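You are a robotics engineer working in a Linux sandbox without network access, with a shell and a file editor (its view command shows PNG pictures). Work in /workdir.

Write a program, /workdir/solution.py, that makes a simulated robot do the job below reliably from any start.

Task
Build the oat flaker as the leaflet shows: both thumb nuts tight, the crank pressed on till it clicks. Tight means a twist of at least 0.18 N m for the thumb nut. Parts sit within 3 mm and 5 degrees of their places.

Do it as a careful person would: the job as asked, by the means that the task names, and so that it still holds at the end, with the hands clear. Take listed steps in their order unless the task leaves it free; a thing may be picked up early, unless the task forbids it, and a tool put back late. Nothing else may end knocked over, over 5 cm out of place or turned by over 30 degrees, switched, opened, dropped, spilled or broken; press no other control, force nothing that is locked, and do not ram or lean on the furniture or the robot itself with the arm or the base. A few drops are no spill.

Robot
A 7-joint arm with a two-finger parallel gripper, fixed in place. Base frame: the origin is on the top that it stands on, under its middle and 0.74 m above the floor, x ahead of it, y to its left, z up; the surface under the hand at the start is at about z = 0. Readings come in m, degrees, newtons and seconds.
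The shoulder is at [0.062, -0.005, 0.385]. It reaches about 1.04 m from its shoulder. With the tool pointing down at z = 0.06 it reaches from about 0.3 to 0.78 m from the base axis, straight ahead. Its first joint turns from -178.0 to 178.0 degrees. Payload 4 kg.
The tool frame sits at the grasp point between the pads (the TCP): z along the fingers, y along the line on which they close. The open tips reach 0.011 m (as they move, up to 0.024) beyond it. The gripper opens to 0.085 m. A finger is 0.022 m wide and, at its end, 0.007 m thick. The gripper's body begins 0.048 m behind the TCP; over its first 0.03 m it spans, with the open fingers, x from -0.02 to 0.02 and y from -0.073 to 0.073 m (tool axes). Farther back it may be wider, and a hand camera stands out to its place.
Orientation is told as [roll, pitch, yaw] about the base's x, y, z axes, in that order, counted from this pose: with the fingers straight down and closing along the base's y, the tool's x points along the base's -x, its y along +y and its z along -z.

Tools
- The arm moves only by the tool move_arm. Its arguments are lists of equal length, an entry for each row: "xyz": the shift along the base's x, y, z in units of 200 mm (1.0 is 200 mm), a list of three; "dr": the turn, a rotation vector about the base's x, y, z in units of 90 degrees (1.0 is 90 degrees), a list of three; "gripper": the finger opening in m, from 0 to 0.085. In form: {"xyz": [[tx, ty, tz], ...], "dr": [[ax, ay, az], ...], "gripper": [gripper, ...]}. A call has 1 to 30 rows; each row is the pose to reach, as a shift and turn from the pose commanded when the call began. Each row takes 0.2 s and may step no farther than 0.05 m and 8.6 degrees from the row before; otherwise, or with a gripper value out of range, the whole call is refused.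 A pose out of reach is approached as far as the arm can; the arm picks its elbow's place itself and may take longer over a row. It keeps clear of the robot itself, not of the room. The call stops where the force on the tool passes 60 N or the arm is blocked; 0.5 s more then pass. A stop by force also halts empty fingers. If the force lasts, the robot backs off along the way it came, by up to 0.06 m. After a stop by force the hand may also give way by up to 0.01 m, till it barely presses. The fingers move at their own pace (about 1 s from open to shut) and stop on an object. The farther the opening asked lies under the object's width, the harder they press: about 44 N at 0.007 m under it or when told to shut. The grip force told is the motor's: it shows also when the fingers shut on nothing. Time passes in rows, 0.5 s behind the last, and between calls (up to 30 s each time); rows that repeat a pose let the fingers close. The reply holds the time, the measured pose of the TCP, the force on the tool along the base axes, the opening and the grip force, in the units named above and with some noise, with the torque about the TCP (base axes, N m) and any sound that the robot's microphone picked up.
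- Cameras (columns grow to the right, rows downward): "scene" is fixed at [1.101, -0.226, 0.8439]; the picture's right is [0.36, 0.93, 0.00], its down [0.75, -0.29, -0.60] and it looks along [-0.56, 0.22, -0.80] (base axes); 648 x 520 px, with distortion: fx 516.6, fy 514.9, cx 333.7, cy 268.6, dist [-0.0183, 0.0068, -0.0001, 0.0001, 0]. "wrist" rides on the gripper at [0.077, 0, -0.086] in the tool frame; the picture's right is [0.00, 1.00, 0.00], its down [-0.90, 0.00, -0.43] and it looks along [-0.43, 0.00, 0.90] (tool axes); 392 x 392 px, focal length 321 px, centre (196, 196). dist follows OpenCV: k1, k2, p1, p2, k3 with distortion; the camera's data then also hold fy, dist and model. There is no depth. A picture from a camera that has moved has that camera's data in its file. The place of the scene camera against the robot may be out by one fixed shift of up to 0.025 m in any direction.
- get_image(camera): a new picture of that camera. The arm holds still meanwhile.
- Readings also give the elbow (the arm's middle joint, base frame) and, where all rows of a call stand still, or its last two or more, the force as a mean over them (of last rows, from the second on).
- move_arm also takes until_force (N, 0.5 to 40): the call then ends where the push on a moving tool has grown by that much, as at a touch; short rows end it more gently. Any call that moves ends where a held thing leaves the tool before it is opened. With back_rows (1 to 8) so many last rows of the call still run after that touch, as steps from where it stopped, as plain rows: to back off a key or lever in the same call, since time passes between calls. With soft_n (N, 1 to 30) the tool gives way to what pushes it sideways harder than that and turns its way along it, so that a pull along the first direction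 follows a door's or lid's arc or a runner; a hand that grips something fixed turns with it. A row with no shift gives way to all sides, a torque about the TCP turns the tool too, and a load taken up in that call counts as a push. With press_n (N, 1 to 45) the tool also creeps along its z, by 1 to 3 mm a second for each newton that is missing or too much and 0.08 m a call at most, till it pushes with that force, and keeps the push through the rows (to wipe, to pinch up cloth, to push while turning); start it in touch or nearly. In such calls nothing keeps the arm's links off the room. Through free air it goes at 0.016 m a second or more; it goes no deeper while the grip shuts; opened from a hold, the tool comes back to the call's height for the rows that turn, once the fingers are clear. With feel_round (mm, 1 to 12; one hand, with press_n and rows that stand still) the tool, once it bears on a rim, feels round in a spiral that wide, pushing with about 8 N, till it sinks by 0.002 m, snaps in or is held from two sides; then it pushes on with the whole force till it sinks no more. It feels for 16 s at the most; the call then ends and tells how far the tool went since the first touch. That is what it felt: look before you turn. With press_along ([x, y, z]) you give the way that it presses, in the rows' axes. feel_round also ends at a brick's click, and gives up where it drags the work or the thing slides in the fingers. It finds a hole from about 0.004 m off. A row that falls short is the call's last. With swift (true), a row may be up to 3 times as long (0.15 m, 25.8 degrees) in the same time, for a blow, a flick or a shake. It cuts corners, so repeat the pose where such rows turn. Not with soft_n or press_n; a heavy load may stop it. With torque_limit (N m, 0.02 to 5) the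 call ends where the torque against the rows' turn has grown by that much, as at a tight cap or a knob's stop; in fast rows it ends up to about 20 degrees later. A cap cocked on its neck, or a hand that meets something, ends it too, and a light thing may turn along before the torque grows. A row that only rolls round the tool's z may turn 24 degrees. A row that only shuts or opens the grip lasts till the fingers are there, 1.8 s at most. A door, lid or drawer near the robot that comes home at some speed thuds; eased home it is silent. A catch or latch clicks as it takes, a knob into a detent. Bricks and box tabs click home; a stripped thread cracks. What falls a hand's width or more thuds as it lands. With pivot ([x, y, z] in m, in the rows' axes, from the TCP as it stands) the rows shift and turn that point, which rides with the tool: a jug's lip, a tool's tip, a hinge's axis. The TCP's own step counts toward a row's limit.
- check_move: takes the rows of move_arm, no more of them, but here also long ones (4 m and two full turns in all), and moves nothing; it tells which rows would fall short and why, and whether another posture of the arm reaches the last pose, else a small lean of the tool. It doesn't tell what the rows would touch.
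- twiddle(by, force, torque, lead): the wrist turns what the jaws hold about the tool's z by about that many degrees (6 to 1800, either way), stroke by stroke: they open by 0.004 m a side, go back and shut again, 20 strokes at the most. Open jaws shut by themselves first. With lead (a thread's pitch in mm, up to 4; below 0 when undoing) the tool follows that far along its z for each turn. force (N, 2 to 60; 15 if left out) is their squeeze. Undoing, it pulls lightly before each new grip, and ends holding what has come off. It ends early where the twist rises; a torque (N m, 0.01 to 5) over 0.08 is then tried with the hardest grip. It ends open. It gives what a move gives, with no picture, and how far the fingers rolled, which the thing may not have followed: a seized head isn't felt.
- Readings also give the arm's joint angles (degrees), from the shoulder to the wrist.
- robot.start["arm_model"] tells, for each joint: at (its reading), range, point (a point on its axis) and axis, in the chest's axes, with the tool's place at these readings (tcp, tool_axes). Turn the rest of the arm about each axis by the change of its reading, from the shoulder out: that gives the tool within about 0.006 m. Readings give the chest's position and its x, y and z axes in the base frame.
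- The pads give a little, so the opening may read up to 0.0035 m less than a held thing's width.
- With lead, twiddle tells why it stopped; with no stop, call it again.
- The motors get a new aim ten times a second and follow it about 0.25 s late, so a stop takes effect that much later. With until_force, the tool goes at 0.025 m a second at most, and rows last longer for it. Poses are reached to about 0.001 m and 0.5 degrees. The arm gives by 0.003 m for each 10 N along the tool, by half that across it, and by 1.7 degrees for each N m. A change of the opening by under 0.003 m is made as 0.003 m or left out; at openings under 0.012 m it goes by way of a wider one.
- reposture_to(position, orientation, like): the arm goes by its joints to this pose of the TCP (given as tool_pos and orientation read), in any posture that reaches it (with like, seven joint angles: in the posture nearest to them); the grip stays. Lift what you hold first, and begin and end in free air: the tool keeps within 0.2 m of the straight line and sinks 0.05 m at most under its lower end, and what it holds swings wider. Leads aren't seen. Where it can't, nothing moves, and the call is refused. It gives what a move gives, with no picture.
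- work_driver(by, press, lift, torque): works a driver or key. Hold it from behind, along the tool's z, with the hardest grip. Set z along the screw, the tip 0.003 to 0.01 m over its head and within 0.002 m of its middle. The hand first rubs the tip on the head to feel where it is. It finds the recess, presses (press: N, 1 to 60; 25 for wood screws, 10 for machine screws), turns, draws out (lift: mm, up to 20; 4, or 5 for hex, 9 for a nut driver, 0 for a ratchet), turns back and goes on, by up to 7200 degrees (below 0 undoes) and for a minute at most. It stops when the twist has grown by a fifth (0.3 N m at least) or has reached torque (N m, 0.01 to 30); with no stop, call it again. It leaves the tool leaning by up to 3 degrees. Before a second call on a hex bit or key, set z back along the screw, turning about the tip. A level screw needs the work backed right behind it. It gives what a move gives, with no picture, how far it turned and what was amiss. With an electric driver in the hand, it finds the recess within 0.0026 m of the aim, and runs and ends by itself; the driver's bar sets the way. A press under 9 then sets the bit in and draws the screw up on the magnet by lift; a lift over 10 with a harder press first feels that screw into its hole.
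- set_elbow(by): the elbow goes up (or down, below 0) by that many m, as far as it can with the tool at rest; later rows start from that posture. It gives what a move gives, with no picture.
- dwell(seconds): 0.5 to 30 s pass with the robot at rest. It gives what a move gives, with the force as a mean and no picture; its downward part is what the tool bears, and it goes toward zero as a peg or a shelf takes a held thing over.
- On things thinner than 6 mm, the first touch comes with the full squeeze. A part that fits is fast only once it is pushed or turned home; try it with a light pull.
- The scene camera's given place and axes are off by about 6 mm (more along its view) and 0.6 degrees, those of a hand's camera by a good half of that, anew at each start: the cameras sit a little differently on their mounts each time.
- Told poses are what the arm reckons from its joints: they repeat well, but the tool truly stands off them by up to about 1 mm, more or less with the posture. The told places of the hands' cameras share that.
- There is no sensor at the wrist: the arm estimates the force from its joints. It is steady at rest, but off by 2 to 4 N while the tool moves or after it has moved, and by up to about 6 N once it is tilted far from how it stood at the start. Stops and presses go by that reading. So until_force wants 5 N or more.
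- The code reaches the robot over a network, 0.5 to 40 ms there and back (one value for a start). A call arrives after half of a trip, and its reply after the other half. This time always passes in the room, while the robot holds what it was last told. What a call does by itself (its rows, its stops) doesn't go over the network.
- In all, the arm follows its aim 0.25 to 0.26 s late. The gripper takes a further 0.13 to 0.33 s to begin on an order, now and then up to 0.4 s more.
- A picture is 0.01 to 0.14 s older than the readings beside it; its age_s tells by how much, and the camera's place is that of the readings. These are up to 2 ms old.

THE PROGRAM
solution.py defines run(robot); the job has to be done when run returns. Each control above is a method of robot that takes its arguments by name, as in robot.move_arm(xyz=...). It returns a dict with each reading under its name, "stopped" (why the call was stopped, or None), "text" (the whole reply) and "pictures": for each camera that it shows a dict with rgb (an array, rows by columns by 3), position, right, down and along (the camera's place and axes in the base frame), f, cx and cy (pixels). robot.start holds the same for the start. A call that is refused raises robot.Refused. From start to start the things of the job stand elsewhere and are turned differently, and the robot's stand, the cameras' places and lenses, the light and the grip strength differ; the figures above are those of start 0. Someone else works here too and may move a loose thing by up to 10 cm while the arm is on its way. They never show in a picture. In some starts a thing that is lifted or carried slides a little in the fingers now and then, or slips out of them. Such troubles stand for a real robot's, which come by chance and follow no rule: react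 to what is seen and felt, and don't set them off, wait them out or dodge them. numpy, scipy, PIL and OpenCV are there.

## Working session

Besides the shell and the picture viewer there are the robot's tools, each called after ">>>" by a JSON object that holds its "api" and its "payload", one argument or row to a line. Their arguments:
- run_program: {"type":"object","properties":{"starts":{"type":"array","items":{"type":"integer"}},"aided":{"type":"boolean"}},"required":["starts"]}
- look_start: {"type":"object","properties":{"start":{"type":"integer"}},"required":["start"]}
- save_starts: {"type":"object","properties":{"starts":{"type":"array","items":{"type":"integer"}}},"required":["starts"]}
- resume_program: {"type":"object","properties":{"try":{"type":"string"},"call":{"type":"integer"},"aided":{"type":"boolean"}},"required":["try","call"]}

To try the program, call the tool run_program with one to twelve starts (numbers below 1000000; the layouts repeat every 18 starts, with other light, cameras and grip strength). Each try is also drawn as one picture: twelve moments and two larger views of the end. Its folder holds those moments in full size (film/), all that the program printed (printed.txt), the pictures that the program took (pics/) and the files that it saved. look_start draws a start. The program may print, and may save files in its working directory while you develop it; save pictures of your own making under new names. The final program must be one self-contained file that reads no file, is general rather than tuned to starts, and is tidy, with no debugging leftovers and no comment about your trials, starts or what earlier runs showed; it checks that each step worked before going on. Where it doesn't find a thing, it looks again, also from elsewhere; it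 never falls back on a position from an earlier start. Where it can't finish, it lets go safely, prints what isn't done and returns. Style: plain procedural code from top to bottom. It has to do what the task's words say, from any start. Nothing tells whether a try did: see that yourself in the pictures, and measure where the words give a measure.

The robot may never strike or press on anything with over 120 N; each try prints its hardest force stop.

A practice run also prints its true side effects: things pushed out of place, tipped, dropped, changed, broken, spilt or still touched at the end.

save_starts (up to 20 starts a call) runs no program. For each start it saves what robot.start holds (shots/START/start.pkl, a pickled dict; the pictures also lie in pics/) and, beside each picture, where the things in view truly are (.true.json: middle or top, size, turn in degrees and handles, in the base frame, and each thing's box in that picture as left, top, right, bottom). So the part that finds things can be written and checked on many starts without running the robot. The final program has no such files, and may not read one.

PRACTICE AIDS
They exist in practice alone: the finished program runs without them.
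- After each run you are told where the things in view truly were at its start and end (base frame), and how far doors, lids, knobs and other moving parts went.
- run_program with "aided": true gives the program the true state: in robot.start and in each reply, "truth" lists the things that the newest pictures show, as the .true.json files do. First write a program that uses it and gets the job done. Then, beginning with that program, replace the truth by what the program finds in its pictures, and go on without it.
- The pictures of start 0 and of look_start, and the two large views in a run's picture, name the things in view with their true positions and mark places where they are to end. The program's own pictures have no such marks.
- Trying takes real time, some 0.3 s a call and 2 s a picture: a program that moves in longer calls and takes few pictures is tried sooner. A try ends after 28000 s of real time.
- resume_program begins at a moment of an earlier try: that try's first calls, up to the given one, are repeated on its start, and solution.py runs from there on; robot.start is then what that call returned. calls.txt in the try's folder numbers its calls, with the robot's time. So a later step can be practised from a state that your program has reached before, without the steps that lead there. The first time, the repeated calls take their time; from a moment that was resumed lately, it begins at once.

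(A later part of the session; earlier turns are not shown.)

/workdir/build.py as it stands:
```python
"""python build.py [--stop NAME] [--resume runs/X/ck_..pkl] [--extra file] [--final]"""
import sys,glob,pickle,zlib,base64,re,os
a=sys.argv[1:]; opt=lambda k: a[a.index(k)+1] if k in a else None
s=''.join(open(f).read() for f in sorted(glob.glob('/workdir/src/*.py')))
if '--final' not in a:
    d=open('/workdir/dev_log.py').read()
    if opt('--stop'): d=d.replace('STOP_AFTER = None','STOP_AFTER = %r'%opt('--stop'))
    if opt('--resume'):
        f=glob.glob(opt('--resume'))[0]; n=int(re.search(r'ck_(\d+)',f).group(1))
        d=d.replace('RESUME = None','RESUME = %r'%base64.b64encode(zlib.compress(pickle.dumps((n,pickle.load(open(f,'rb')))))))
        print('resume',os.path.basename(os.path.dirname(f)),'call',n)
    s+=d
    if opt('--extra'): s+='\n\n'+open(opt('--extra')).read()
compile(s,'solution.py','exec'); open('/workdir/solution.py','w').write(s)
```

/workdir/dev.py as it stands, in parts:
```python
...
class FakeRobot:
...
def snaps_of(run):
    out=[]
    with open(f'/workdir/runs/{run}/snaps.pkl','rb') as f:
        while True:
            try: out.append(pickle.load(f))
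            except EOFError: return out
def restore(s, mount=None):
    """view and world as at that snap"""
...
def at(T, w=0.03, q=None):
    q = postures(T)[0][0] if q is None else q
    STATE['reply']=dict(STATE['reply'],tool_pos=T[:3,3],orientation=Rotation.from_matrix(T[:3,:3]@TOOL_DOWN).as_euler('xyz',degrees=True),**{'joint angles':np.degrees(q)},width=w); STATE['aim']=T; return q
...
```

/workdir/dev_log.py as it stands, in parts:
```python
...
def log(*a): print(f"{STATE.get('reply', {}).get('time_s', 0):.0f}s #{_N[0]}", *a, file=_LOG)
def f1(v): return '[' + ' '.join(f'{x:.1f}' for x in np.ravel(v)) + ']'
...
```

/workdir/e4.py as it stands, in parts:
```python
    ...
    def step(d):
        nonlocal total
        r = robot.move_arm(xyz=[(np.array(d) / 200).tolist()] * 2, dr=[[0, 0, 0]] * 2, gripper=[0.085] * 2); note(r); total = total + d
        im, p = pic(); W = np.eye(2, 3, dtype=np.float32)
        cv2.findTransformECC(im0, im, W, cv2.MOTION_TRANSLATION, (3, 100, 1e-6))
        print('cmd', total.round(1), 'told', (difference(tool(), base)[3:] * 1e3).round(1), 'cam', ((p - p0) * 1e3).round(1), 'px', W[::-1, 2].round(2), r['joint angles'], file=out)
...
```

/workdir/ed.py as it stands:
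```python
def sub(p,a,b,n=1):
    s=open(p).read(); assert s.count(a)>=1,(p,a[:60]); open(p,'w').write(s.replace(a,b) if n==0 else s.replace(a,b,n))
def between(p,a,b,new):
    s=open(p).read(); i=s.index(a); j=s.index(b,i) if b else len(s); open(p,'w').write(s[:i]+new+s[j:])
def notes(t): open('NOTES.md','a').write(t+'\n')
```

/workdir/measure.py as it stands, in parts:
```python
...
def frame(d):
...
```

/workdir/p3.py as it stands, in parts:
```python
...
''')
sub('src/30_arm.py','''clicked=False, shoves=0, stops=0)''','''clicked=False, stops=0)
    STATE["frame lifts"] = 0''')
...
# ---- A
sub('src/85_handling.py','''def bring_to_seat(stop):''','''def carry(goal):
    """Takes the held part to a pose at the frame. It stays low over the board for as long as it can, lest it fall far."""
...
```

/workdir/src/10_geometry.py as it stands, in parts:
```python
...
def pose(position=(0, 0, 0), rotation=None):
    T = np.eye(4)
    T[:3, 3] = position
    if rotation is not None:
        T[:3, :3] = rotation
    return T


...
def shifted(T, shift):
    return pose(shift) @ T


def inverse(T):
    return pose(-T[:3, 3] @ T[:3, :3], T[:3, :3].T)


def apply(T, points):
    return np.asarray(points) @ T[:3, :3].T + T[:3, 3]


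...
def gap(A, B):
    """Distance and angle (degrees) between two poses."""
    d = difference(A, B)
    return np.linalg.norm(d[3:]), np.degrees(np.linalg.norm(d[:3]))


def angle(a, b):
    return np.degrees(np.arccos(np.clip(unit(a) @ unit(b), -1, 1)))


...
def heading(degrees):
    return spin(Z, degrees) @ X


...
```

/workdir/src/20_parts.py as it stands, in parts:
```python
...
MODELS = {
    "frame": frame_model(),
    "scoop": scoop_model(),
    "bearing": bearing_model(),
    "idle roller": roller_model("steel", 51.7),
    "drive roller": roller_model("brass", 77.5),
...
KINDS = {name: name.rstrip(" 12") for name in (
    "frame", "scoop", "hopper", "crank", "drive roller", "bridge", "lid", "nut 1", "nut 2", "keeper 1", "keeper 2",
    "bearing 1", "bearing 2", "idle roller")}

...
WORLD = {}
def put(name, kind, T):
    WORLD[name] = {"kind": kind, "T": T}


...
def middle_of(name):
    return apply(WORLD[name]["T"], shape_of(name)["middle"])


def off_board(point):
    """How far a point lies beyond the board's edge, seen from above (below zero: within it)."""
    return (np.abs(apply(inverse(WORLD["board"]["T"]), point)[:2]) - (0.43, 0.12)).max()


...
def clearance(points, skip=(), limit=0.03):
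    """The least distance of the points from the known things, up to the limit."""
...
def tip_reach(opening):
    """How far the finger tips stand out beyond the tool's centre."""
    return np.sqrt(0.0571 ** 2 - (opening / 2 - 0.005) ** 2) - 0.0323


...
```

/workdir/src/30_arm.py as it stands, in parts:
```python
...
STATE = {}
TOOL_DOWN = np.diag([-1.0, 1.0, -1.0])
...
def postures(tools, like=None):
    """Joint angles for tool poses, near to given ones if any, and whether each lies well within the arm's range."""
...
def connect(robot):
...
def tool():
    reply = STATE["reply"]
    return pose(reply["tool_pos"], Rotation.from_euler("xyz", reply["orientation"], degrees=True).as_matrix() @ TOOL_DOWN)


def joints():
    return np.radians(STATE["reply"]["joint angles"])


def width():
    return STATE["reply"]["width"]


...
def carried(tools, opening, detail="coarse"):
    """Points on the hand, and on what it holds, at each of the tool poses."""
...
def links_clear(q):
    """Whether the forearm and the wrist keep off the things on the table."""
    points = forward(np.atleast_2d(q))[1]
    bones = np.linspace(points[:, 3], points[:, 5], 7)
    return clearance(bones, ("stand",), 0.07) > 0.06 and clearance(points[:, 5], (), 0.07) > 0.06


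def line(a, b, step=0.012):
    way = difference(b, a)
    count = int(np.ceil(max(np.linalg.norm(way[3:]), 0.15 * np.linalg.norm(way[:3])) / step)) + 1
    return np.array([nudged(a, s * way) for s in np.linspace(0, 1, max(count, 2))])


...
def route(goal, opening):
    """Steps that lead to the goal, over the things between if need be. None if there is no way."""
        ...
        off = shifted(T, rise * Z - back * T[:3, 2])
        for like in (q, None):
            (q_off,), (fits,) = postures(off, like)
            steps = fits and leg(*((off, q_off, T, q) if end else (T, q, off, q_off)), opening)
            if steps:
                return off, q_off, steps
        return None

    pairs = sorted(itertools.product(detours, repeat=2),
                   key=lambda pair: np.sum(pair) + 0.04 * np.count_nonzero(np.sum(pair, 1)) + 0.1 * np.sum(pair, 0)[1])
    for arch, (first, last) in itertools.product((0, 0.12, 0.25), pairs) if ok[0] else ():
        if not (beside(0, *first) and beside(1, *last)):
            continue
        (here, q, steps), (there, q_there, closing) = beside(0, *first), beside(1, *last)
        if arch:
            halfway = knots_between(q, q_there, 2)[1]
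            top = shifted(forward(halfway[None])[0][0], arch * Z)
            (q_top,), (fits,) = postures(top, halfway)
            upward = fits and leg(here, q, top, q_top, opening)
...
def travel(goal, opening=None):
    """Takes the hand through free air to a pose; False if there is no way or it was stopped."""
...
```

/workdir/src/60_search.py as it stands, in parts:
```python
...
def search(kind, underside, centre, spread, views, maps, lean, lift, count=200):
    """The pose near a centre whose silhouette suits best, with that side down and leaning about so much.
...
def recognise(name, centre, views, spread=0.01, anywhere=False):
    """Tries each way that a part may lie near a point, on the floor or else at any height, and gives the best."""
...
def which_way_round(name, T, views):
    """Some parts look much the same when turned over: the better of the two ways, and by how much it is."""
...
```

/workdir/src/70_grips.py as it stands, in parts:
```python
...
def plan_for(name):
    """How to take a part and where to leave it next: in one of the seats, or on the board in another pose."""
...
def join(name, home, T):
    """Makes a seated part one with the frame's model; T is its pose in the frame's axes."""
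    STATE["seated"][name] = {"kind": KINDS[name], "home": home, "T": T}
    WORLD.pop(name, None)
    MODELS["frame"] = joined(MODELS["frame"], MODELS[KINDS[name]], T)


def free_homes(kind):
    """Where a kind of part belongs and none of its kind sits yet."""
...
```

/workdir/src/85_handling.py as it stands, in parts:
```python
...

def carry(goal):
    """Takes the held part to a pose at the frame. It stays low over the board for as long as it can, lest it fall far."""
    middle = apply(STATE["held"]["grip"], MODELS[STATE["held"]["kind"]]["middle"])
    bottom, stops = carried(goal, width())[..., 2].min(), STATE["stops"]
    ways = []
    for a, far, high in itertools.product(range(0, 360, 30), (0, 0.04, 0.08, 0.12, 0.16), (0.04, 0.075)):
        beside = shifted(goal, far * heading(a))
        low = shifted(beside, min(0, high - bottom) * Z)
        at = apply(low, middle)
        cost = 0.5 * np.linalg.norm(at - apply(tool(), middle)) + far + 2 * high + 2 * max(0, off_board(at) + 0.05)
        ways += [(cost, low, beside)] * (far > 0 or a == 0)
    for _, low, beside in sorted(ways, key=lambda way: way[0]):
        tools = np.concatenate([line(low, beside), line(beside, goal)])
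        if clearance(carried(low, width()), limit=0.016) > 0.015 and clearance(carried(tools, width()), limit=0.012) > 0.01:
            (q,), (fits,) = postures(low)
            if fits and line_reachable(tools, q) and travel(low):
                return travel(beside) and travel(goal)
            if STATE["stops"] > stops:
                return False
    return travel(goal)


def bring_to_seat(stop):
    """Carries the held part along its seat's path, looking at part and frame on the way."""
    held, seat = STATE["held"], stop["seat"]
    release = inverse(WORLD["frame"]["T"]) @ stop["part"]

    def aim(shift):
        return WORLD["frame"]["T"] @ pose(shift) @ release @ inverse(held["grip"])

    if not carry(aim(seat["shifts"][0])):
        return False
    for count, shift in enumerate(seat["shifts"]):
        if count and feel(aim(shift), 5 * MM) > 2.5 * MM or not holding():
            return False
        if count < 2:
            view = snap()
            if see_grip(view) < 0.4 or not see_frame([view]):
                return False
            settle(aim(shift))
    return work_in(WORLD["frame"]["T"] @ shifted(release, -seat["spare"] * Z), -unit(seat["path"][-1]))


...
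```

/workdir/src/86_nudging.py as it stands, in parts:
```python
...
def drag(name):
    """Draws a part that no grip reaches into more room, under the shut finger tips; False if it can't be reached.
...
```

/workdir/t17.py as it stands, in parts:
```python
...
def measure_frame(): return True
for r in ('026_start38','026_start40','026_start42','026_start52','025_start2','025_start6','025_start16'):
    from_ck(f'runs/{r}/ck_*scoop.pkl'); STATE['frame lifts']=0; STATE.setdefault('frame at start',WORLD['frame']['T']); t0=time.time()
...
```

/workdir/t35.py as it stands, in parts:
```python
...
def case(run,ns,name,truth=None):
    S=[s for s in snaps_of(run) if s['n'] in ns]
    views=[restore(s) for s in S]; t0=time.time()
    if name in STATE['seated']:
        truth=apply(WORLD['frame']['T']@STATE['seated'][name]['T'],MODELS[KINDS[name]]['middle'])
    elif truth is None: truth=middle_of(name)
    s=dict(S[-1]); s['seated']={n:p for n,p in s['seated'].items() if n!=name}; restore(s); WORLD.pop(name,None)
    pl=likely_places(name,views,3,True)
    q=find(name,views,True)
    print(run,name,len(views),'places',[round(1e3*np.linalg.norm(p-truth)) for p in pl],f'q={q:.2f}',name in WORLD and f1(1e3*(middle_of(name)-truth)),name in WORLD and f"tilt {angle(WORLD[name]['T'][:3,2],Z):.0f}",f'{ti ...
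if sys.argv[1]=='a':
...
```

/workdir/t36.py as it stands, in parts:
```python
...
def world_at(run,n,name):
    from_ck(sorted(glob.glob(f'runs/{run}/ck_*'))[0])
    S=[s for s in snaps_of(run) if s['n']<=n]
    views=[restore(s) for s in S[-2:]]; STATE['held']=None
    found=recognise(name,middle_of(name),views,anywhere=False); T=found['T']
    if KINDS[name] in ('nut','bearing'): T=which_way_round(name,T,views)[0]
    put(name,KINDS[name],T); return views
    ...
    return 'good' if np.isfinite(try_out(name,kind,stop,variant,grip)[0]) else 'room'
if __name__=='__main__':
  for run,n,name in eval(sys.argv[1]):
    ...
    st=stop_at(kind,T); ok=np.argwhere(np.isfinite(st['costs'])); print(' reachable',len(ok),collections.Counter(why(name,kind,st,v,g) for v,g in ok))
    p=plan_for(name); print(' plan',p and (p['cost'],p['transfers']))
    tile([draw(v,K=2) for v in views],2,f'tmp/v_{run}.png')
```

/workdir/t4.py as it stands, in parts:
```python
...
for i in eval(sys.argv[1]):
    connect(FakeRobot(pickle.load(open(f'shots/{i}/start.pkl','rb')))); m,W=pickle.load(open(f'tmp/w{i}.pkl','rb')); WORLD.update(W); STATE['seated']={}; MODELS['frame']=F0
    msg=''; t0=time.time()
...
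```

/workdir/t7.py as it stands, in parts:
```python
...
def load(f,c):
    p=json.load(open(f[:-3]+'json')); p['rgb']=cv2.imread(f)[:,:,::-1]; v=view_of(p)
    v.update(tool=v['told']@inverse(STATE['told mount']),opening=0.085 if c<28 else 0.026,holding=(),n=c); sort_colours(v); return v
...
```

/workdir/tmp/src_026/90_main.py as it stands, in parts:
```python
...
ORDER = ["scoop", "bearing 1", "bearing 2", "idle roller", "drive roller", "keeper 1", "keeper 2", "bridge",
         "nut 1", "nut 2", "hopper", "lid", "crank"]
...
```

```bash
cd /workdir && cat > t37.py <<'EOF'
"""offline: carry() paths, drags"""
exec(open('t36.py').read().split("if __name__")[0])
LOG=[]
def move(goal,opening=None,*a,**k):
    q=postures(goal,joints())[0][0]; at(goal,width() if opening is None else opening,q); LOG.append(('m',goal)); return True
def swing_to(goal,q): at(goal,width(),q); LOG.append(('s',goal)); return True
def feel(goal,*a): move(goal); return 0
if sys.argv[1]=='drag':
  for run,n,name in [('026_start41',307,'keeper 2'),('026_start42',224,'keeper 1'),('026_start48',90,'bearing 1'),('026_start49',220,'keeper 2'),('026_start52',431,'nut 2')]:
    world_at(run,n,name); STATE['reply']['stopped']=None; at(pose((0.45,0,0.3),TOOL_DOWN)); t0=time.time()
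    print(run,name,f1(1e3*apply(inverse(WORLD['board']['T']),middle_of(name))))
    for k in range(3):
        p=plan_for(name); print('  plan',p and (round(p['cost'],1),p['transfers']),f'{time.time()-t0:.0f}s')
        if p and k: break
        T=WORLD[name]['T']; ok=drag(name); g=LOG[-4][1]
        print('  drag',ok,f1(1e3*apply(inverse(WORLD['board']['T']),middle_of(name))),'tilt',round(angle(g[:3,2],-Z)),'tip in part',f1(1e3*apply(inverse(T),apply(g,Z*tip_reach(0)))),f'{time.time()-t0:.0f}s')
else:
  for i in range(int(sys.argv[1]),18,2):
    connect(FakeRobot(pickle.load(open(f'shots/{i}/start.pkl','rb')))); m,W=pickle.load(open(f'tmp/w{i}.pkl','rb')); WORLD.update(W); STATE['mount']=m
    out=[]
    for name in ORDER:
        kind=KINDS[name]; p=None
        for k in range(4):
            p=name in WORLD and plan_for(name)
            if not p or p['leave']['seat']: break
            put(name,kind,p['leave']['part'])
        if p and p['leave']['seat']:
            at(shifted(p['take']['tool'],0.04*Z),p['hold']['width']); STATE['held']={'name':name,'kind':kind,**p['hold']}; del WORLD[name]
            goal=shifted(p['leave']['tool'],p['leave']['seat']['path'][0]); LOG.clear(); t0=time.process_time()
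            ok=carry(goal); zs=[carried(g,width())[...,2].min() for _,g in LOG]
            hi=max(zs)-zs[-1]; low=int(np.argmin(zs))
            out.append(f"{name[:3]}{'' if ok else '!FAIL'}:{''.join(k for k,_ in LOG)}{'*' if out is None else ''} z{max(zs[:low+1])*1e3:.0f}"+(f'+{hi*1e3:.0f}' if hi>.005 else '')+f" d{1e3*np.linalg.norm((LOG[low][1]-goal)[:2,3]):.0f}"+(f" {time.process_time()-t0:.0f}s" if time.process_time()-t0>2 else ''))
            STATE['held']=None; home=p['leave']['seat']['home']
        else: home=free_homes(kind)[0]; out.append(name+' NONE')
        join(name,home,home)
    print(i,' | '.join(out),flush=True)
EOF
python t37.py drag; (python t37.py 0 > tmp/o0.txt 2>&1 &); python t37.py 1 > tmp/o1.txt 2>&1; sleep 15; cat tmp/o0.txt tmp/o1.txt
```

```text
026_start41 keeper 2 [448.7 3.4 8.0]
  plan None 2s
  drag True [448.5 111.4 8.0] tilt 25 tip in part [-7.8 -2.5 -2.6] 3s
  plan None 5s
  drag True [420.4 215.7 8.0] tilt 15 tip in part [-6.6 -2.4 -2.4] 5s
  plan (np.float64(22.6), 2) 24s
026_start42 keeper 1 [295.0 -124.1 18.5]
  plan None 3s
  drag True [187.0 -123.9 18.5] tilt 15 tip in part [2.2 16.8 12.3] 3s
  plan (np.float64(11.5), 1) 9s
026_start48 bearing 1 [334.5 147.9 8.2]
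  plan None 2s
  drag True [226.5 147.2 8.2] tilt 25 tip in part [7.9 3.4 10.7] 2s
  plan (np.float64(18.3), 2) 8s
026_start49 keeper 2 [-268.5 126.6 7.0]
  plan None 3s
  drag True [-304.6 188.9 7.0] tilt 0 tip in part [-3.1 -20.6 9.0] 3s
  plan (np.float64(6.8), 1) 6s
026_start52 nut 2 [415.3 165.8 7.0]
  plan (np.float64(20.5), 3) 2s
  drag True [310.9 138.2 6.9] tilt 45 tip in part [1.3 -2.4 -2.3] 2s
  plan (np.float64(26.7), 4) 4s
0 sco:ssmmm z70 d40 | bea:msssmmm z100 d160 | bea:mmm z75 d160 | idl:mmm z75 d160 | dri:mmm z40 d160 | kee:smm z40 d120 | kee:smm z75 d160 | bri:mmm z40 d160 | nut:mmm z40 d120 | nut:ssmmm z250+85 d80 | hop:msmm z101 d160 | lid:mmm z40 d160 | cra:smm z40 d40
2 sco:msmmm z114+16 d40 | bea:mmm z40 d160 | bea:smmm z70 d160 | idl:smm z40 d160 | dri:ssmmm z70 d120 | kee:smm z40 d160 | kee:smmm z190+32 d160 | bri:smm z40 d160 | nut:mmm z40 d120 | nut:mmm z40 d160 | hop:mmm z40 d120 | lid:smmm z70 d160 | cra:ssmmm z190+108 d40
4 sco:ssmmm z240+142 d40 | bea:mmm z40 d120 | bea:smm z75 d160 | idl:smm z40 d120 | dri:smm z40 d120 | kee:mmmm z70 d120 | kee:smm z40 d160 | bri:smm z40 d160 | nut:mmmm z85 d160 | nut:mmm z40 d120 | hop:mmm z40 d160 | lid:sss z40 d160 | cra:smmm z70 d40
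6 sco:smmm z105 d80 | bea:smm z40 d120 | bea:smm z40 d160 | idl:smm z40 d160 | dri:ssmmm z240+91 d120 | keeper 1 NONE | kee:smsm z70 d160 | bri:smm z40 d160 | nut:mmm z40 d160 | nut:mmm z40 d120 | hop:mmm z40 d160 | lid:mmm z40 d160 | cra:smm z40 d80
8 sco:ssmmm z240+140 d40 | bea:ssmm z65 d176 | bea:mssmmm z175+12 d80 | idl:smm z75 d120 | dri:ssmms z100 d160 | kee:ssmm z64 d203 | kee:ssmm z47 d160 | bri:mmmm z70 d160 | nut:mmm z40 d80 | nut:mmm z40 d120 | hop:mmm z40 d160 | lid:smm z40 d160 | cra:mssssmm z310+253 d40 5s
10 sco:msmm z204+104 d40 | bea:smm z40 d120 | bea:smm z75 d160 | idl:mmm z75 d160 | dri:mmm z40 d160 | kee:mmm z40 d120 | kee:mmm z40 d120 | bri:mmm z40 d160 | nut:smmm z250+86 d80 | nut:smm z40 d160 | hop:mmmm z70 d120 | lid:mmm z40 d160 | cra:sm z122+30 d0
12 sco:smmm z135+35 d80 | bea:mssmmm z105 d120 | bea:ssmmm z74+12 d210 | idl:smm z75 d120 | dri:ssmmm z70 d120 | kee:smm z75 d120 | kee:smm z75 d160 | bri:smm z40 d160 | nut:smm z40 d120 | nut:mmm z40 d160 | hop:mmmm z130 d120 | lid:mmm z40 d160 | cra:smm z40 d40
14 sco:msmmm z160+60 d40 | bea:mmm z75 d160 | bea:smm z75 d160 | idl:mmm z75 d160 | dri:mmm z75 d160 | kee:ssmmm z250+87 d120 | kee:msmmm z158 d120 | bri:mmm z40 d160 | nut:mmm z40 d80 | nut:mmm z40 d120 | hop:mmmm z70 d120 | lid:msm z40 d120 | cra:mssmmm z310+231 d40 5s
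1 sco:ssmmm z100 d40 | bea:mmm z75 d160 | bea:mmm z75 d160 | idl:smm z75 d160 | dri:smms z70 d160 | kee:smm z75 d160 | kee:msmm z145 d120 | bri:mmm z40 d160 | nut:ssssm z240+75 d80 | nut:mmmm z70 d160 | hop:mmm z40 d160 | lid:msm z40 d120 | cra:mmm z40 d40
3 sco:ssmmm z240+140 d40 | bea!FAIL:sssm z55+30 d306 | bea:smm z75 d120 | idl:smmm z70 d120 | dri:smm z40 d120 | kee:mmm z40 d120 | kee:smm z40 d160 | bri:smm z75 d160 | nut:mmm z40 d120 | nut:mmm z40 d120 | hop:mmmm z160 d120 | lid:sss z40 d160 | cra:ssmssm z296+217 d40 2s
5 sco:ssmmm z105 d80 | bea:smmm z70 d160 | bea:smm z75 d80 | idl:smm z75 d120 | dri:smm z40 d120 | kee:smm z75 d160 | keeper 2 NONE | bri:smm z40 d160 | nut:smm z40 d120 | nut:mmm z40 d160 | hop:mmm z40 d120 | lid:mmm z40 d120 | cra:smm z40 d40
7 sco:ssmmm z100 d40 | bea:smm z40 d120 | bea:smm z75 d160 | idl:smm z75 d120 | dri:ssssmm z274+124 d120 2s | kee:smm z40 d120 | kee:mmm z40 d160 | bri:smm z40 d160 | nut:ssmmm z200+35 d120 | nut:mmm z40 d120 | hop:mmm z40 d160 | lid:sss z75 d160 | cra:smm z40 d40
9 sco:ssmm z63 d203 | bea:smm z75 d160 | bea:mmm z40 d120 | idl:mmm z40 d160 | dri:ssmm z46 d160 | kee:sssmm z250+87 d120 | kee:smm z40 d120 | bri:mmm z40 d160 | nut:mmm z40 d120 | nut:msmmm z160 d120 | hop:mmm z40 d160 | lid:smsm z70 d120 | cra:sssmm z366+288 d40 5s
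11 sco:msmm z204+104 d40 | bea:ssmm z61 d241 | bea:smm z40 d160 | idl:mssm z40+260 d120 | dri:ssm z130+60 d135 | kee:smm z40 d120 | kee:smmm z70 d120 | bri:mmm z40 d160 | nut:smm z40 d160 | nut:mmm z40 d120 | hop:mmm z40 d120 | lid:msssm z70 d120 | cra:mssmmm z240+161 d40 5s
13 sco:msmmm z160+60 d40 2s | bea:mmm z40 d120 | bea:smmm z70 d160 | idl:mmm z40 d160 | dri:mmm z40 d160 | kee:mmm z40 d120 | keeper 2 NONE | bri:mmm z40 d160 | nut:mmm z40 d120 | nut:mmm z40 d160 | hop:mmm z40 d160 | lid:mmm z40 d120 | cra:smm z40 d40
15 sco:mssmm z82 d40 | bea:mmmm z225+61 d80 | bea:smm z40 d120 | idl:smmmm z75+90 d120 | dri:mmm z40 d160 | kee:smmm z70 d120 | kee:smm z75 d160 | bri:mmm z75 d160 | nut:mmm z40 d120 | nut:smmm z225+60 d80 | hop:mmm z40 d160 | lid:mmm z40 d160 | cra:msmmm z190+111 d40
17 sco:mssmmm z135+35 d40 | bea:smm z40 d160 | bea:mmm z75 d80 | idl:mmm z75 d160 | dri:ssmmm z275+125 d160 | kee:smm z40 d120 | kee:mmm z40 d120 | bri:mmm z40 d160 | nut:mmm z40 d120 | nut:mmmm z70 d160 | hop:mmm z40 d120 | lid:ssmss z70 d120 | cra:mssmmm z300+221 d40 5s
```

```bash
cd /workdir && cat > p4.py <<'EOF'
from ed import *
between('src/85_handling.py','def carry(goal):','def bring_to_seat(','''def carry(goal):
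    """Takes the held part to a pose at the frame. It stays low over the board for as long as it can, lest it fall far."""
    middle = apply(STATE["held"]["grip"], MODELS[STATE["held"]["kind"]]["middle"])
    bottom = carried(goal, width())[..., 2].min()
    ways = []
    for a, far, high in itertools.product(range(0, 360, 30), (0, 0.04, 0.08, 0.12, 0.16), (0.04, 0.075)):
        beside = shifted(goal, far * heading(a))
        low = shifted(beside, min(0, high - bottom) * Z)
        at = apply(low, middle)
        cost = np.linalg.norm(at - apply(tool(), middle)) + 1.3 * far + 2 * high + 2 * max(0, off_board(at) + 0.05)
        ways += [(cost, low, beside)] * (far > 0 or a == 0)

    def summit(T):
        return max(apply(step["goal"], middle)[2] for step in route(T, width()) or [{"goal": pose(Z)}])

    best, tried = (summit(goal), []), 0
    for _, low, beside in sorted(ways, key=lambda way: way[0]):
        if best[0] < 0.115 or tried == 5:
            break
        tools = np.concatenate([line(low, beside), line(beside, goal)])
        if clearance(carried(low, width()), limit=0.016) > 0.015 and clearance(carried(tools, width()), limit=0.015) > 0.014:
            q, ok = postures(tools)
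            if ok.all() and np.abs(np.diff(q, axis=0)).max() < 0.25 and links_clear(q):
                best, tried = min(best, (summit(low), [low, beside]), key=lambda way: way[0]), tried + 1
    return all(travel(T) for T in best[1] + [goal])


''')
sub('src/30_arm.py','''    pairs = sorted(itertools.product(detours, repeat=2),
                   key=lambda pair: np.sum(pair) + 0.04 * np.count_nonzero(np.sum(pair, 1)) + 0.1 * np.sum(pair, 0)[1])
''','''    def cost(pair):
        summit = max(T[2, 3] + rise - back * T[2, 2] for (T, _), (rise, back) in zip(ends, pair))
        return summit + 0.3 * np.sum(pair) + 0.02 * np.count_nonzero(np.sum(pair, 1)) + 0.1 * np.sum(pair, 0)[1]

    pairs = sorted(itertools.product(detours, repeat=2), key=cost)
''')
EOF
python p4.py; (python t37.py 0 > tmp/o0.txt 2>&1 &); python t37.py 1 > tmp/o1.txt 2>&1; sleep 25; cat tmp/o0.txt tmp/o1.txt | sed 's/ d[0-9]*//g'
```

```text
0 sco:ssm z160+60 | bea:msssmmm z100 | bea:mmm z75 | idl:mmm z75 |ri:mmm z40 | kee:smm z40 | kee:smm z75 | bri:mmm z40 | nut:mmm z40 | nut:mmm z75 | hop:msmmm z71 | lid:mmm z75 | cra:sm z110+30
2 sco:msm z144+46 | bea:mmm z40 | bea:smmm z70 | idl:smm z40 |ri:ssmmm z70 | kee:smm z40 | kee:smm z75 | bri:smm z40 | nut:mmm z40 | nut:mmm z40 | hop:mmm z40 | lid:smmm z70 | cra:mssm z168+86 4s
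4 sco:mssm z158+60 | bea:mmm z40 | bea:smm z75 | idl:smm z40 |ri:smm z40 | kee:mmmm z70 | kee:smm z40 | bri:smm z40 | nut:mmmm z85 | nut:mmm z40 | hop:mmm z40 | lid:sss z40 | cra:sm z141+60
6 sco:msmm z84 | bea:sms z40 | bea:smm z40 | idl:smm z40 |ri:mssmmm z142 7s | keeper 1 NONE | kee:smsm z70 | bri:smm z40 | nut:mmm z40 | nut:mmm z40 | hop:mmm z40 | lid:mmm z40 | cra:msm z154+68
8 sco:mssm z160+60 | bea:ssmm z65 | bea:msmm z106 3s | idl:smm z75 |ri:mss z144 | kee:ssmm z64 | kee:ssmm z47 | bri:mmm z75 | nut:mmm z40 | nut:mmm z40 | hop:mmm z40 | lid:smm z40 | cra:mssm z312+255 10s
10 sco:msm z144+44 | bea:smm z40 | bea:smm z75 | idl:mmm z75 |ri:mmm z40 | kee:mmm z40 | kee:mmm z40 | bri:mmm z40 | nut:msmmm z114 2s | nut:smm z40 | hop:mmmm z70 | lid:mmm z40 | cra:sm z122+30
12 sco:msm z144+44 | bea:ssmmm z64 4s | bea:ssmmm z100 4s | idl:smm z75 |ri:ssmmm z70 | kee:smm z75 | kee:smm z75 | bri:smm z40 | nut:smm z40 | nut:mmm z40 | hop:mmm z75 | lid:mmm z40 | cra:msm z114+35
14 sco:msm z144+44 | bea:mmm z75 | bea:smm z75 | idl:mmm z75 |ri:mmm z75 | kee:smm z75 | kee:msmm z70 | bri:mmm z40 | nut:mmm z40 | nut:mmm z40 | hop:mmm z40 | lid:mmm z40 | cra:mssm z254+175 7s
1 sco:ssm z160+60 | bea:mmm z75 | bea:mmm z75 | idl:smm z75 |ri:msmm z145 3s | kee:smm z75 | kee:mmm z75 | bri:mmm z40 | nut:mmm z75 | nut:mmmm z70 | hop:mmm z40 | lid:mmm z40 | cra:m z79
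3 sco:mssm z160+60 | bea:msssmmm z175+12 4s | bea:smm z75 | idl:smmm z70 |ri:smm z40 | kee:mmm z40 | kee:mmm z75 | bri:smm z75 | nut:mmm z40 | nut:mmm z40 | hop:mmm z75 | lid:sss z40 | cra:msm z204+125 5s
5 sco:mssmm z83 | bea:smmm z70 | bea:smm z75 | idl:smm z75 |ri:smm z40 | kee:smm z75 | keeper 2 NONE | bri:smm z40 | nut:smm z40 | nut:mmm z40 | hop:mmm z40 | lid:mmm z40 | cra:sm z109+30
7 sco:ssm z92+30 | bea:smm z40 | bea:smm z75 | idl:smm z75 |ri:msssmmm z169+19 9s | kee:smm z40 | kee:mmm z40 | bri:smm z40 | nut:mmm z40 | nut:mmm z40 | hop:mmm z40 | lid:sss z75 | cra:sm z109+30
9 sco:ssmm z63 | bea:smm z75 | bea:mmm z40 | idl:mmm z40 |ri:ssmm z46 | kee:smm z75 | kee:smm z40 | bri:mmm z40 | nut:mmm z40 | nut:smm z40 | hop:mmm z40 | lid:smsm z70 | cra:msm z228+150 7s
11 sco:msm z130+30 | bea:ssmm z61 | bea:smm z40 | idl:mmm z40 |ri:mssm z83+30 | kee:smm z40 | kee:smmm z70 | bri:mmm z40 | nut:smm z40 | nut:mmm z40 | hop:mmm z40 | lid:msssm z70 | cra:mssm z229+150 8s
13 sco:msm z160+60 2s | bea:mmm z40 | bea:smmm z70 | idl:mmm z40 |ri:mmm z40 | kee:mmm z40 | keeper 2 NONE | bri:mmm z40 | nut:mmm z40 | nut:mmm z40 | hop:mmm z40 | lid:mmm z40 | cra:sm z109+30
15 sco:ssm z160+60 | bea:mmm z40 | bea:smm z40 | idl:mmm z75 |ri:mmm z40 | kee:smmm z70 | kee:smm z75 | bri:mmm z75 | nut:mmm z40 | nut:smm z40 | hop:mmm z40 | lid:mmm z40 | cra:msm z254+175 4s
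17 sco:ssm z190+90 | bea:smm z40 | bea:mmm z75 | idl:mmm z75 |ri:mssmmm z175+25 3s | kee:smm z40 | kee:mmm z40 | bri:mmm z40 | nut:mmm z40 | nut:mmmm z70 | hop:mmm z40 | lid:ssmss z70 | cra:mssm z229+150 7s
```

```bash
cd /workdir && cat both.sh; mkdir -p tmp/wbak && cp tmp/w*.pkl tmp/wbak/; time bash both.sh t1.py 2>&1 | cut -c1-200 | tail -40
```

```text
(timeout 570 python $1 'range(0,18,2)' > tmp/o1 2>&1 & timeout 570 python $1 'range(1,18,2)' > tmp/o2 2>&1; wait); cat tmp/o1 tmp/o2
    close: idl0.83 lid0.92 cra0.81
10 8s 36s [-0.1  0.  -0.  -0.1 -0.7  0. ]  board 1mm leaflet 3mm
    fra0.85 sco0.89 hop0.97 cra0.92 dri0.88 bri0.92 lid0.93 nut0.94 nut0.81(**4mm 90/90**) kee0.94 kee0.97 bea0.90 bea0.93 idl0.77
    close: idl0.89 nut0.92 cra0.85
12 8s 39s [-0.  -0.  -0.   0.3 -0.3  0.1]  board 0mm
    fra0.93 sco0.91 hop0.96 cra1.02 dri0.92 bri0.93 lid0.92 nut0.94 nut0.97 kee0.98 kee1.00 bea0.87 bea0.82 idl0.85
    close: bea0.86 idl0.87 cra0.89
14 8s 32s [ 0.1 -0.   0.   0.2  0.2  0.1]  board 1mm leaflet 3mm
    fra0.87 sco0.87 hop0.96 cra0.87 dri0.94 bri0.92 lid0.92 nut0.95 nut0.80 kee0.92 kee0.79 bea0.90 bea0.92 idl0.80
    close: kee0.88 idl0.82 cra0.89
16 8s 36s [-0.  -0.1  0.   0.7 -0.4  0.2]  board 1mm leaflet 3mm
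    fra0.90 sco0.89 hop1.03 cra0.90 dri0.92 bri0.90 lid0.96 nut0.97 nut0.74(**1mm 0/180**) kee0.98 kee0.94 bea0.92 bea0.88 idl0.84
    close: idl0.77 nut0.80(**2mm 0/180**) cra0.87
1 8s 33s [0.  0.  0.  0.  0.1 0.1]  board 1mm leaflet 3mm
    fra0.88 sco0.87 hop0.93 cra0.85 dri0.92 bri0.91 lid0.95 nut0.96 nut0.95 kee0.97 kee0.97 bea0.94 bea0.93 idl0.85
    close: bea0.89 idl0.90 cra0.92
3 8s 31s [-0.  -0.  -0.   0.2 -0.2  0.2]  board 2mm leaflet 3mm
    fra0.89 sco0.94 hop1.01 cra0.91 dri0.93 bri0.93 lid0.96 nut0.95 nut0.81 kee1.01 kee0.98 bea0.85 bea0.94 idl0.89
    close: bea0.89 idl0.82 nut0.84 cra0.92
5 8s 36s [ 0.  -0.   0.   0.1  0.1 -0. ]  board 1mm leaflet 1mm
    fra0.91 sco0.89 hop0.96 cra0.92 dri0.92 bri0.91 lid0.93 nut0.98 nut0.83 kee0.92 kee0.76 bea0.93 bea0.93 idl0.80
    close: kee0.95 bea0.93 kee0.80 idl0.86 nut0.91 cra0.87
7 8s 30s [-0.  -0.  -0.   0.1 -0.2  0.1]  board 2mm leaflet 4mm
    fra0.86 sco0.88 hop0.97 cra0.85 dri0.89 bri0.95 lid0.87 nut0.96 nut0.82 kee0.97 kee0.97 bea0.90 bea0.92 idl0.83
    close: idl0.80 nut0.85 cra0.90
9 8s 35s [-0.   0.   0.  -0.2 -0.4  0. ]  board 1mm leaflet 3mm
    fra0.91 sco0.84 hop0.90 cra0.84 dri0.89 bri0.91 lid0.83 nut0.87 nut0.89 kee0.94 kee0.94 bea0.87 bea0.93 idl0.73
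    close: idl0.75 lid0.83 cra0.88
11 10s 40s [-0.  -0.  -0.   0.4 -0.4 -0. ]  board 2mm leaflet 7mm
    fra0.86 sco0.90 hop0.99 cra0.99 dri0.94 bri0.74 lid0.87 nut0.96 nut0.74(**5mm 90/90**) kee0.98 kee0.85 bea0.84 bea0.92 idl0.87
    close: idl0.75 lid0.86 nut0.86 cra0.82
13 9s 35s [-0.   0.  -0.  -0.3 -0.2  0.1]  board 2mm leaflet 6mm
    fra0.91 sco0.92 hop1.00 cra0.93 dri0.91 bri0.92 lid0.91 nut0.87 nut0.81 kee0.97 kee0.88 bea0.90 bea0.89 idl0.82
    close: idl0.84 nut0.93 nut0.92 cra0.86
15 8s 32s [-0.1  0.  -0.  -0.3 -0.4  0.1]  board 1mm leaflet 1mm
    fra0.89 sco0.87 hop0.94 cra0.85 dri0.92 bri0.91 lid0.93 nut0.97 nut0.92 kee0.96 kee0.99 bea0.97 bea0.88 idl0.82
    close: idl0.80 cra0.88
17 8s 30s [-0.  -0.1 -0.   0.5 -0.2  0.1]  board 0mm
    fra0.90 sco0.90 hop0.94 cra1.00 dri0.91 bri0.93 lid0.86 nut0.96 nut0.91 kee1.00 kee0.93 bea0.91 bea0.91 idl0.79
    close: idl0.78 lid0.94 cra0.89
real	5m9.713s
user	10m8.205s
sys	0m0.981s
```

```bash
cd /workdir && cat > t38.py <<'EOF'
exec(open('dev.py').read())
import re
for run in sorted(os.path.basename(p) for p in glob.glob('runs/02[56]_*')):
    S=snaps_of(run)
    for l in open(f'runs/{run}/log.txt'):
        m=re.search(r'#(\d+)\s+locate scoop True',l)
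        if m:
            n=int(m.group(1)); views=[restore(s) for s in [s for s in S if s['n']<=n][-2:]]
            f=recognise('scoop',middle_of('scoop'),views); t0=time.time(); T,mg=which_way_round('scoop',f['T'],views)
            print(run,n,f"q {f['quality']:.2f} up {f['T'][2,2]:.0f} -> {T[2,2]:.2f} margin {mg:.2f}",f1(gap(T,f['T'])*np.array([1e3,1])),f'{time.time()-t0:.1f}s')
EOF
python t38.py
```

```text
025_start0 28 q 0.84 up 1 -> 1.00 margin 0.26 [0.1 0.1] 0.3s
025_start0 52 q 0.95 up 1 -> 1.00 margin 0.34 [0.2 0.2] 0.3s
025_start1 31 q 0.92 up 1 -> 1.00 margin 0.22 [1.0 1.7] 0.3s
025_start10 28 q 0.95 up 1 -> 1.00 margin 0.31 [0.1 0.1] 0.3s
025_start10 48 q 0.97 up 1 -> 1.00 margin 0.30 [0.1 0.1] 0.3s
025_start11 29 q 0.95 up 1 -> 1.00 margin 0.28 [0.1 0.1] 0.3s
025_start11 49 q 0.94 up 1 -> 1.00 margin 0.30 [0.1 0.1] 0.3s
025_start13 28 q 1.01 up 1 -> 1.00 margin 0.25 [0.0 0.0] 0.3s
025_start13 50 q 0.95 up 1 -> 1.00 margin 0.17 [0.8 0.2] 0.3s
025_start16 52 q 0.97 up 1 -> 1.00 margin 0.31 [0.1 0.1] 0.3s
025_start16 75 q 0.99 up 1 -> 1.00 margin 0.26 [2.3 0.6] 0.3s
025_start2 29 q 0.93 up 1 -> 1.00 margin 0.31 [0.1 0.1] 0.3s
025_start2 55 q 0.92 up 1 -> 1.00 margin 0.24 [0.0 0.1] 0.3s
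025_start3 29 q 0.96 up 1 -> 1.00 margin 0.28 [0.7 0.5] 0.3s
025_start3 41 q 0.96 up 1 -> 1.00 margin 0.27 [0.1 0.1] 0.3s
025_start5 27 q 0.93 up 1 -> 1.00 margin 0.32 [0.1 0.2] 0.3s
025_start5 79 q 0.95 up 0 -> 0.01 margin 0.14 [0.8 0.3] 0.3s
025_start5 90 q 0.97 up 0 -> 0.00 margin 0.06 [0.0 0.1] 0.3s
025_start5 99 q 0.96 up 0 -> 0.00 margin 0.11 [0.0 0.0] 0.3s
025_start5 122 q 0.92 up 1 -> 1.00 margin 0.32 [0.3 0.1] 0.3s
025_start6 47 q 0.96 up 1 -> 1.00 margin 0.21 [0.1 0.2] 0.3s
025_start7 28 q 0.95 up 1 -> 1.00 margin 0.28 [0.2 0.3] 0.3s
025_start7 65 q 0.87 up 1 -> 1.00 margin 0.21 [0.1 0.1] 0.3s
025_start8 29 q 0.96 up 1 -> 1.00 margin 0.27 [0.7 1.9] 0.3s
026_start38 60 q 0.99 up 1 -> 1.00 margin 0.29 [0.1 0.2] 0.3s
026_start38 83 q 0.92 up 1 -> 1.00 margin 0.25 [0.7 0.1] 0.3s
026_start40 60 q 0.96 up 1 -> 1.00 margin 0.28 [0.0 0.1] 0.3s
026_start40 94 q 0.95 up 1 -> 1.00 margin 0.26 [0.1 0.1] 0.3s
026_start41 28 q 0.98 up 1 -> 1.00 margin 0.28 [0.0 0.1] 0.3s
026_start41 60 q 0.98 up -1 -> 1.00 margin 0.17 [36.0 179.9] 0.3s
026_start41 74 q 0.94 up 1 -> 1.00 margin 0.17 [0.2 0.2] 0.3s
026_start41 105 q 0.95 up 1 -> 1.00 margin 0.16 [0.8 0.2] 0.3s
026_start42 64 q 0.98 up 1 -> 1.00 margin 0.33 [0.1 0.1] 0.3s
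026_start45 28 q 0.95 up 1 -> 1.00 margin 0.30 [0.0 0.1] 0.3s
026_start45 61 q 0.89 up 1 -> 1.00 margin 0.28 [1.2 0.2] 0.3s
026_start45 93 q 0.94 up 1 -> 1.00 margin 0.19 [0.0 0.1] 0.3s
026_start46 29 q 0.98 up 1 -> 1.00 margin 0.28 [0.1 0.1] 0.3s
026_start46 50 q 0.95 up 1 -> 1.00 margin 0.27 [0.1 0.1] 0.3s
026_start47 28 q 1.01 up 1 -> 1.00 margin 0.23 [0.1 0.1] 0.3s
026_start47 48 q 0.95 up 1 -> 1.00 margin 0.25 [0.4 0.1] 0.3s
026_start48 27 q 0.92 up 1 -> 1.00 margin 0.25 [0.0 0.1] 0.3s
026_start48 48 q 0.92 up 1 -> 1.00 margin 0.37 [0.1 0.1] 0.3s
026_start49 28 q 0.90 up 1 -> 1.00 margin 0.34 [0.1 0.2] 0.3s
026_start49 49 q 0.92 up 1 -> 1.00 margin 0.29 [0.2 0.3] 0.3s
026_start50 29 q 0.91 up 1 -> 1.00 margin 0.26 [0.0 0.1] 0.3s
026_start50 50 q 0.83 up 1 -> 1.00 margin 0.20 [0.7 0.4] 0.3s
026_start52 64 q 0.96 up 1 -> 1.00 margin 0.29 [0.0 0.1] 0.3s
026_start52 86 q 0.97 up 1 -> 1.00 margin 0.19 [0.0 0.1] 0.3s
026_start53 29 q 0.96 up 1 -> 1.00 margin 0.29 [0.9 1.0] 0.3s
026_start53 56 q 0.93 up 1 -> 1.00 margin 0.29 [0.1 0.1] 0.3s
026_start53 88 q 0.92 up 1 -> 1.00 margin 0.27 [1.6 0.3] 0.3s
```

```bash
cd /workdir && for r in 026_start46 026_start47 026_start48 026_start49 026_start50 026_start45 025_start13; do echo $r; awk '/INSTALL scoop/{p=1} p{print} /locate scoop/{c++; if(c==2) exit}' runs/$r/log.txt | grep -v "feel left 0\|recognise\|locate\|let_go\|put_aside" | cut -c1-150; done
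```

```text
026_start46
41s #24 INSTALL scoop
80s #29   plan scoop cost 10.4 x2 w2 G[16.6 41.6 53.2] dir[-2.6 0.0 -9.7] tilts 15,15 open 16 2s
95s #35    feel left 1.2 F [1.5 -1.7 2.1]
98s #38    grip q=0.90 turn[-0.0 0.2 0.0] shift[1.1 -0.1 0.0] ERR[0.1 1.4 0.2] tilt 0/0
98s #38   take scoop True w 0.0027 F 23.6
108s #42    grip q=0.77 turn[-0.0 1.0 0.0] shift[-0.6 -0.1 2.2] ERR[-1.9 0.9 1.5] tilt 1/1
114s #46   set_down True
026_start47
43s #24 INSTALL scoop
79s #28   plan scoop cost 10.0 x2 w2 G[14.0 41.6 43.5] dir[-2.6 0.0 -9.7] tilts 15,15 open 16 2s
93s #33    feel left 1.3 F [-0.1 -0.6 0.5]
96s #36    grip q=0.95 turn[-0.0 0.2 0.1] shift[-0.7 0.3 -0.0] ERR[-0.5 -1.3 -0.8] tilt 0/0
96s #36   take scoop True w 0.0027 F 31.1
103s #39    grip q=0.86 turn[-0.0 0.2 0.0] shift[0.0 0.2 -0.0] ERR[0.2 -1.2 0.0] tilt 0/0
106s #42    feel left 1.4 F [0.4 -0.3 1.1]
109s #44   set_down True
026_start48
41s #23 INSTALL scoop
72s #27   plan scoop cost 11.4 x2 w2 G[12.1 -41.6 50.9] dir[-5.0 0.0 -8.7] tilts 30,30 open 16 2s
88s #32    feel left 1.4 F [-0.3 0.4 -0.1]
91s #35    grip q=0.81 turn[0.0 -3.1 -0.1] shift[-3.9 -0.2 0.9] ERR[-0.8 0.8 2.1] tilt 3/0
91s #35   take scoop True w 0.0029 F 27.8
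100s #39    grip q=0.85 turn[1.9 -2.4 0.6] shift[-4.3 -1.3 3.5] ERR[-4.2 -0.9 5.7] tilt 3/3
107s #44   set_down True
026_start49
40s #24 INSTALL scoop
72s #28   plan scoop cost 11.3 x2 w2 G[14.0 41.6 43.5] dir[-2.6 0.0 -9.7] tilts 15,15 open 16 2s
85s #33    feel left 1.4 F [-0.6 -0.6 0.6]
88s #36    grip q=0.78 turn[0.0 -0.1 -0.1] shift[0.5 -0.1 0.0] ERR[-1.1 -0.0 -0.1] tilt 0/0
88s #36   take scoop True w 0.0029 F 38.1
103s #40    grip q=0.88 turn[0.0 -0.0 -0.0] shift[-0.0 -0.1 0.0] ERR[-1.6 0.6 0.0] tilt 0/1
110s #45   set_down True
026_start50
44s #25 INSTALL scoop
79s #29   plan scoop cost 8.7 x2 w58 G[0.0 1.9 35.3] dir[0.0 -2.6 -9.7] tilts 15,15 open 72 2s
99s #38    grip q=0.71 turn[-0.0 0.0 -0.1] shift[-1.8 0.0 -0.0] ERR[0.2 1.0 -1.0] tilt 0/0
99s #38   take scoop True w 0.0581 F 33.4
102s #41    grip q=0.58 turn[0.0 0.1 0.0] shift[-0.2 -0.0 -0.0] ERR[-0.5 1.3 -0.9] tilt 0/1
104s #44    move_arm stopped: stopped in row 9: the force on the tool changed by as much as  F [0.5, 0.6, 1.0] w 0.0581 {}
107s #44    feel left 1.5 F [0.5 0.6 1.0]
109s #46   set_down True
026_start45
41s #24 INSTALL scoop
74s #28   plan scoop cost 5.1 x1 w2 G[0.0 -41.6 54.2] dir[0.0 0.0 -10.0] tilts 0,0 open 16 1s
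95s #38    grip q=0.87 turn[-0.0 -0.2 0.0] shift[-0.1 0.2 -0.0] ERR[-2.3 0.1 -0.3] tilt 0/0
95s #38   take scoop True w 0.0029 F 31.5
104s #41    grip q=0.78 turn[0.0 -0.1 -0.0] shift[0.2 0.1 0.0] ERR[0.6 -1.2 0.5] tilt 0/1
104s #41    frame True turn[0.0 -0.0 0.1] shift[-0.7 0.5 0.0] ERR[1.7 -0.0 0.0] tilt 0/0
106s #44    move_arm stopped: stopped in row 20: the force on the tool changed by as much as F [-0.3, 3.6, 3.8] w 0.0043 {}
110s #44    feel left 15.9 F [-0.3 3.6 3.8]
110s #44   bring_to_seat False
115s #45    feel left 1.6 F [-0.2 0.7 -2.0]
119s #48    grip q=0.85 turn[-0.0 0.1 0.1] shift[0.6 0.1 -0.0] ERR[-0.5 -1.6 -0.4] tilt 0/2
121s #51    move_arm stopped: stopped in row 9: the force on the tool changed by as much as  F [0.7, 1.9, 1.1] w 0.0029 {}
124s #51    feel left 2.3 F [0.7 1.9 1.1]
126s #53   set_down True
131s #57    frame True turn[-0.0 -0.0 -0.1] shift[0.7 -0.6 -0.0] ERR[-0.0 -1.1 0.4] tilt 0/0
025_start13
43s #24 INSTALL scoop
80s #28   plan scoop cost 11.3 x2 w2 G[14.0 41.6 43.5] dir[-2.6 0.0 -9.7] tilts 15,15 open 16 4s
111s #37    grip q=0.80 turn[0.0 -0.0 -0.1] shift[-0.8 0.2 0.0] ERR[-0.5 -0.9 -0.2] tilt 0/0
111s #37   take scoop True w 0.0027 F 28.9
126s #41    grip q=0.93 turn[0.0 -0.0 -0.0] shift[0.0 0.2 0.0] ERR[-2.1 -0.0 -0.6] tilt 0/0
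130s #44    feel left 1.7 F [-0.8 0.3 4.7]
133s #46   set_down True
```

```bash
cd /workdir && python build.py && cp -r src tmp/src_027 && python -c "
from ed import *
notes('Run 027 launched (aided; 54,56,57,58,59,60,63,65,66,67,68,70), backup tmp/src_027; t37.py (drag | 0 | 1) offline carry/drag; t17 steady_frame')"
```

```text
(no output)
```

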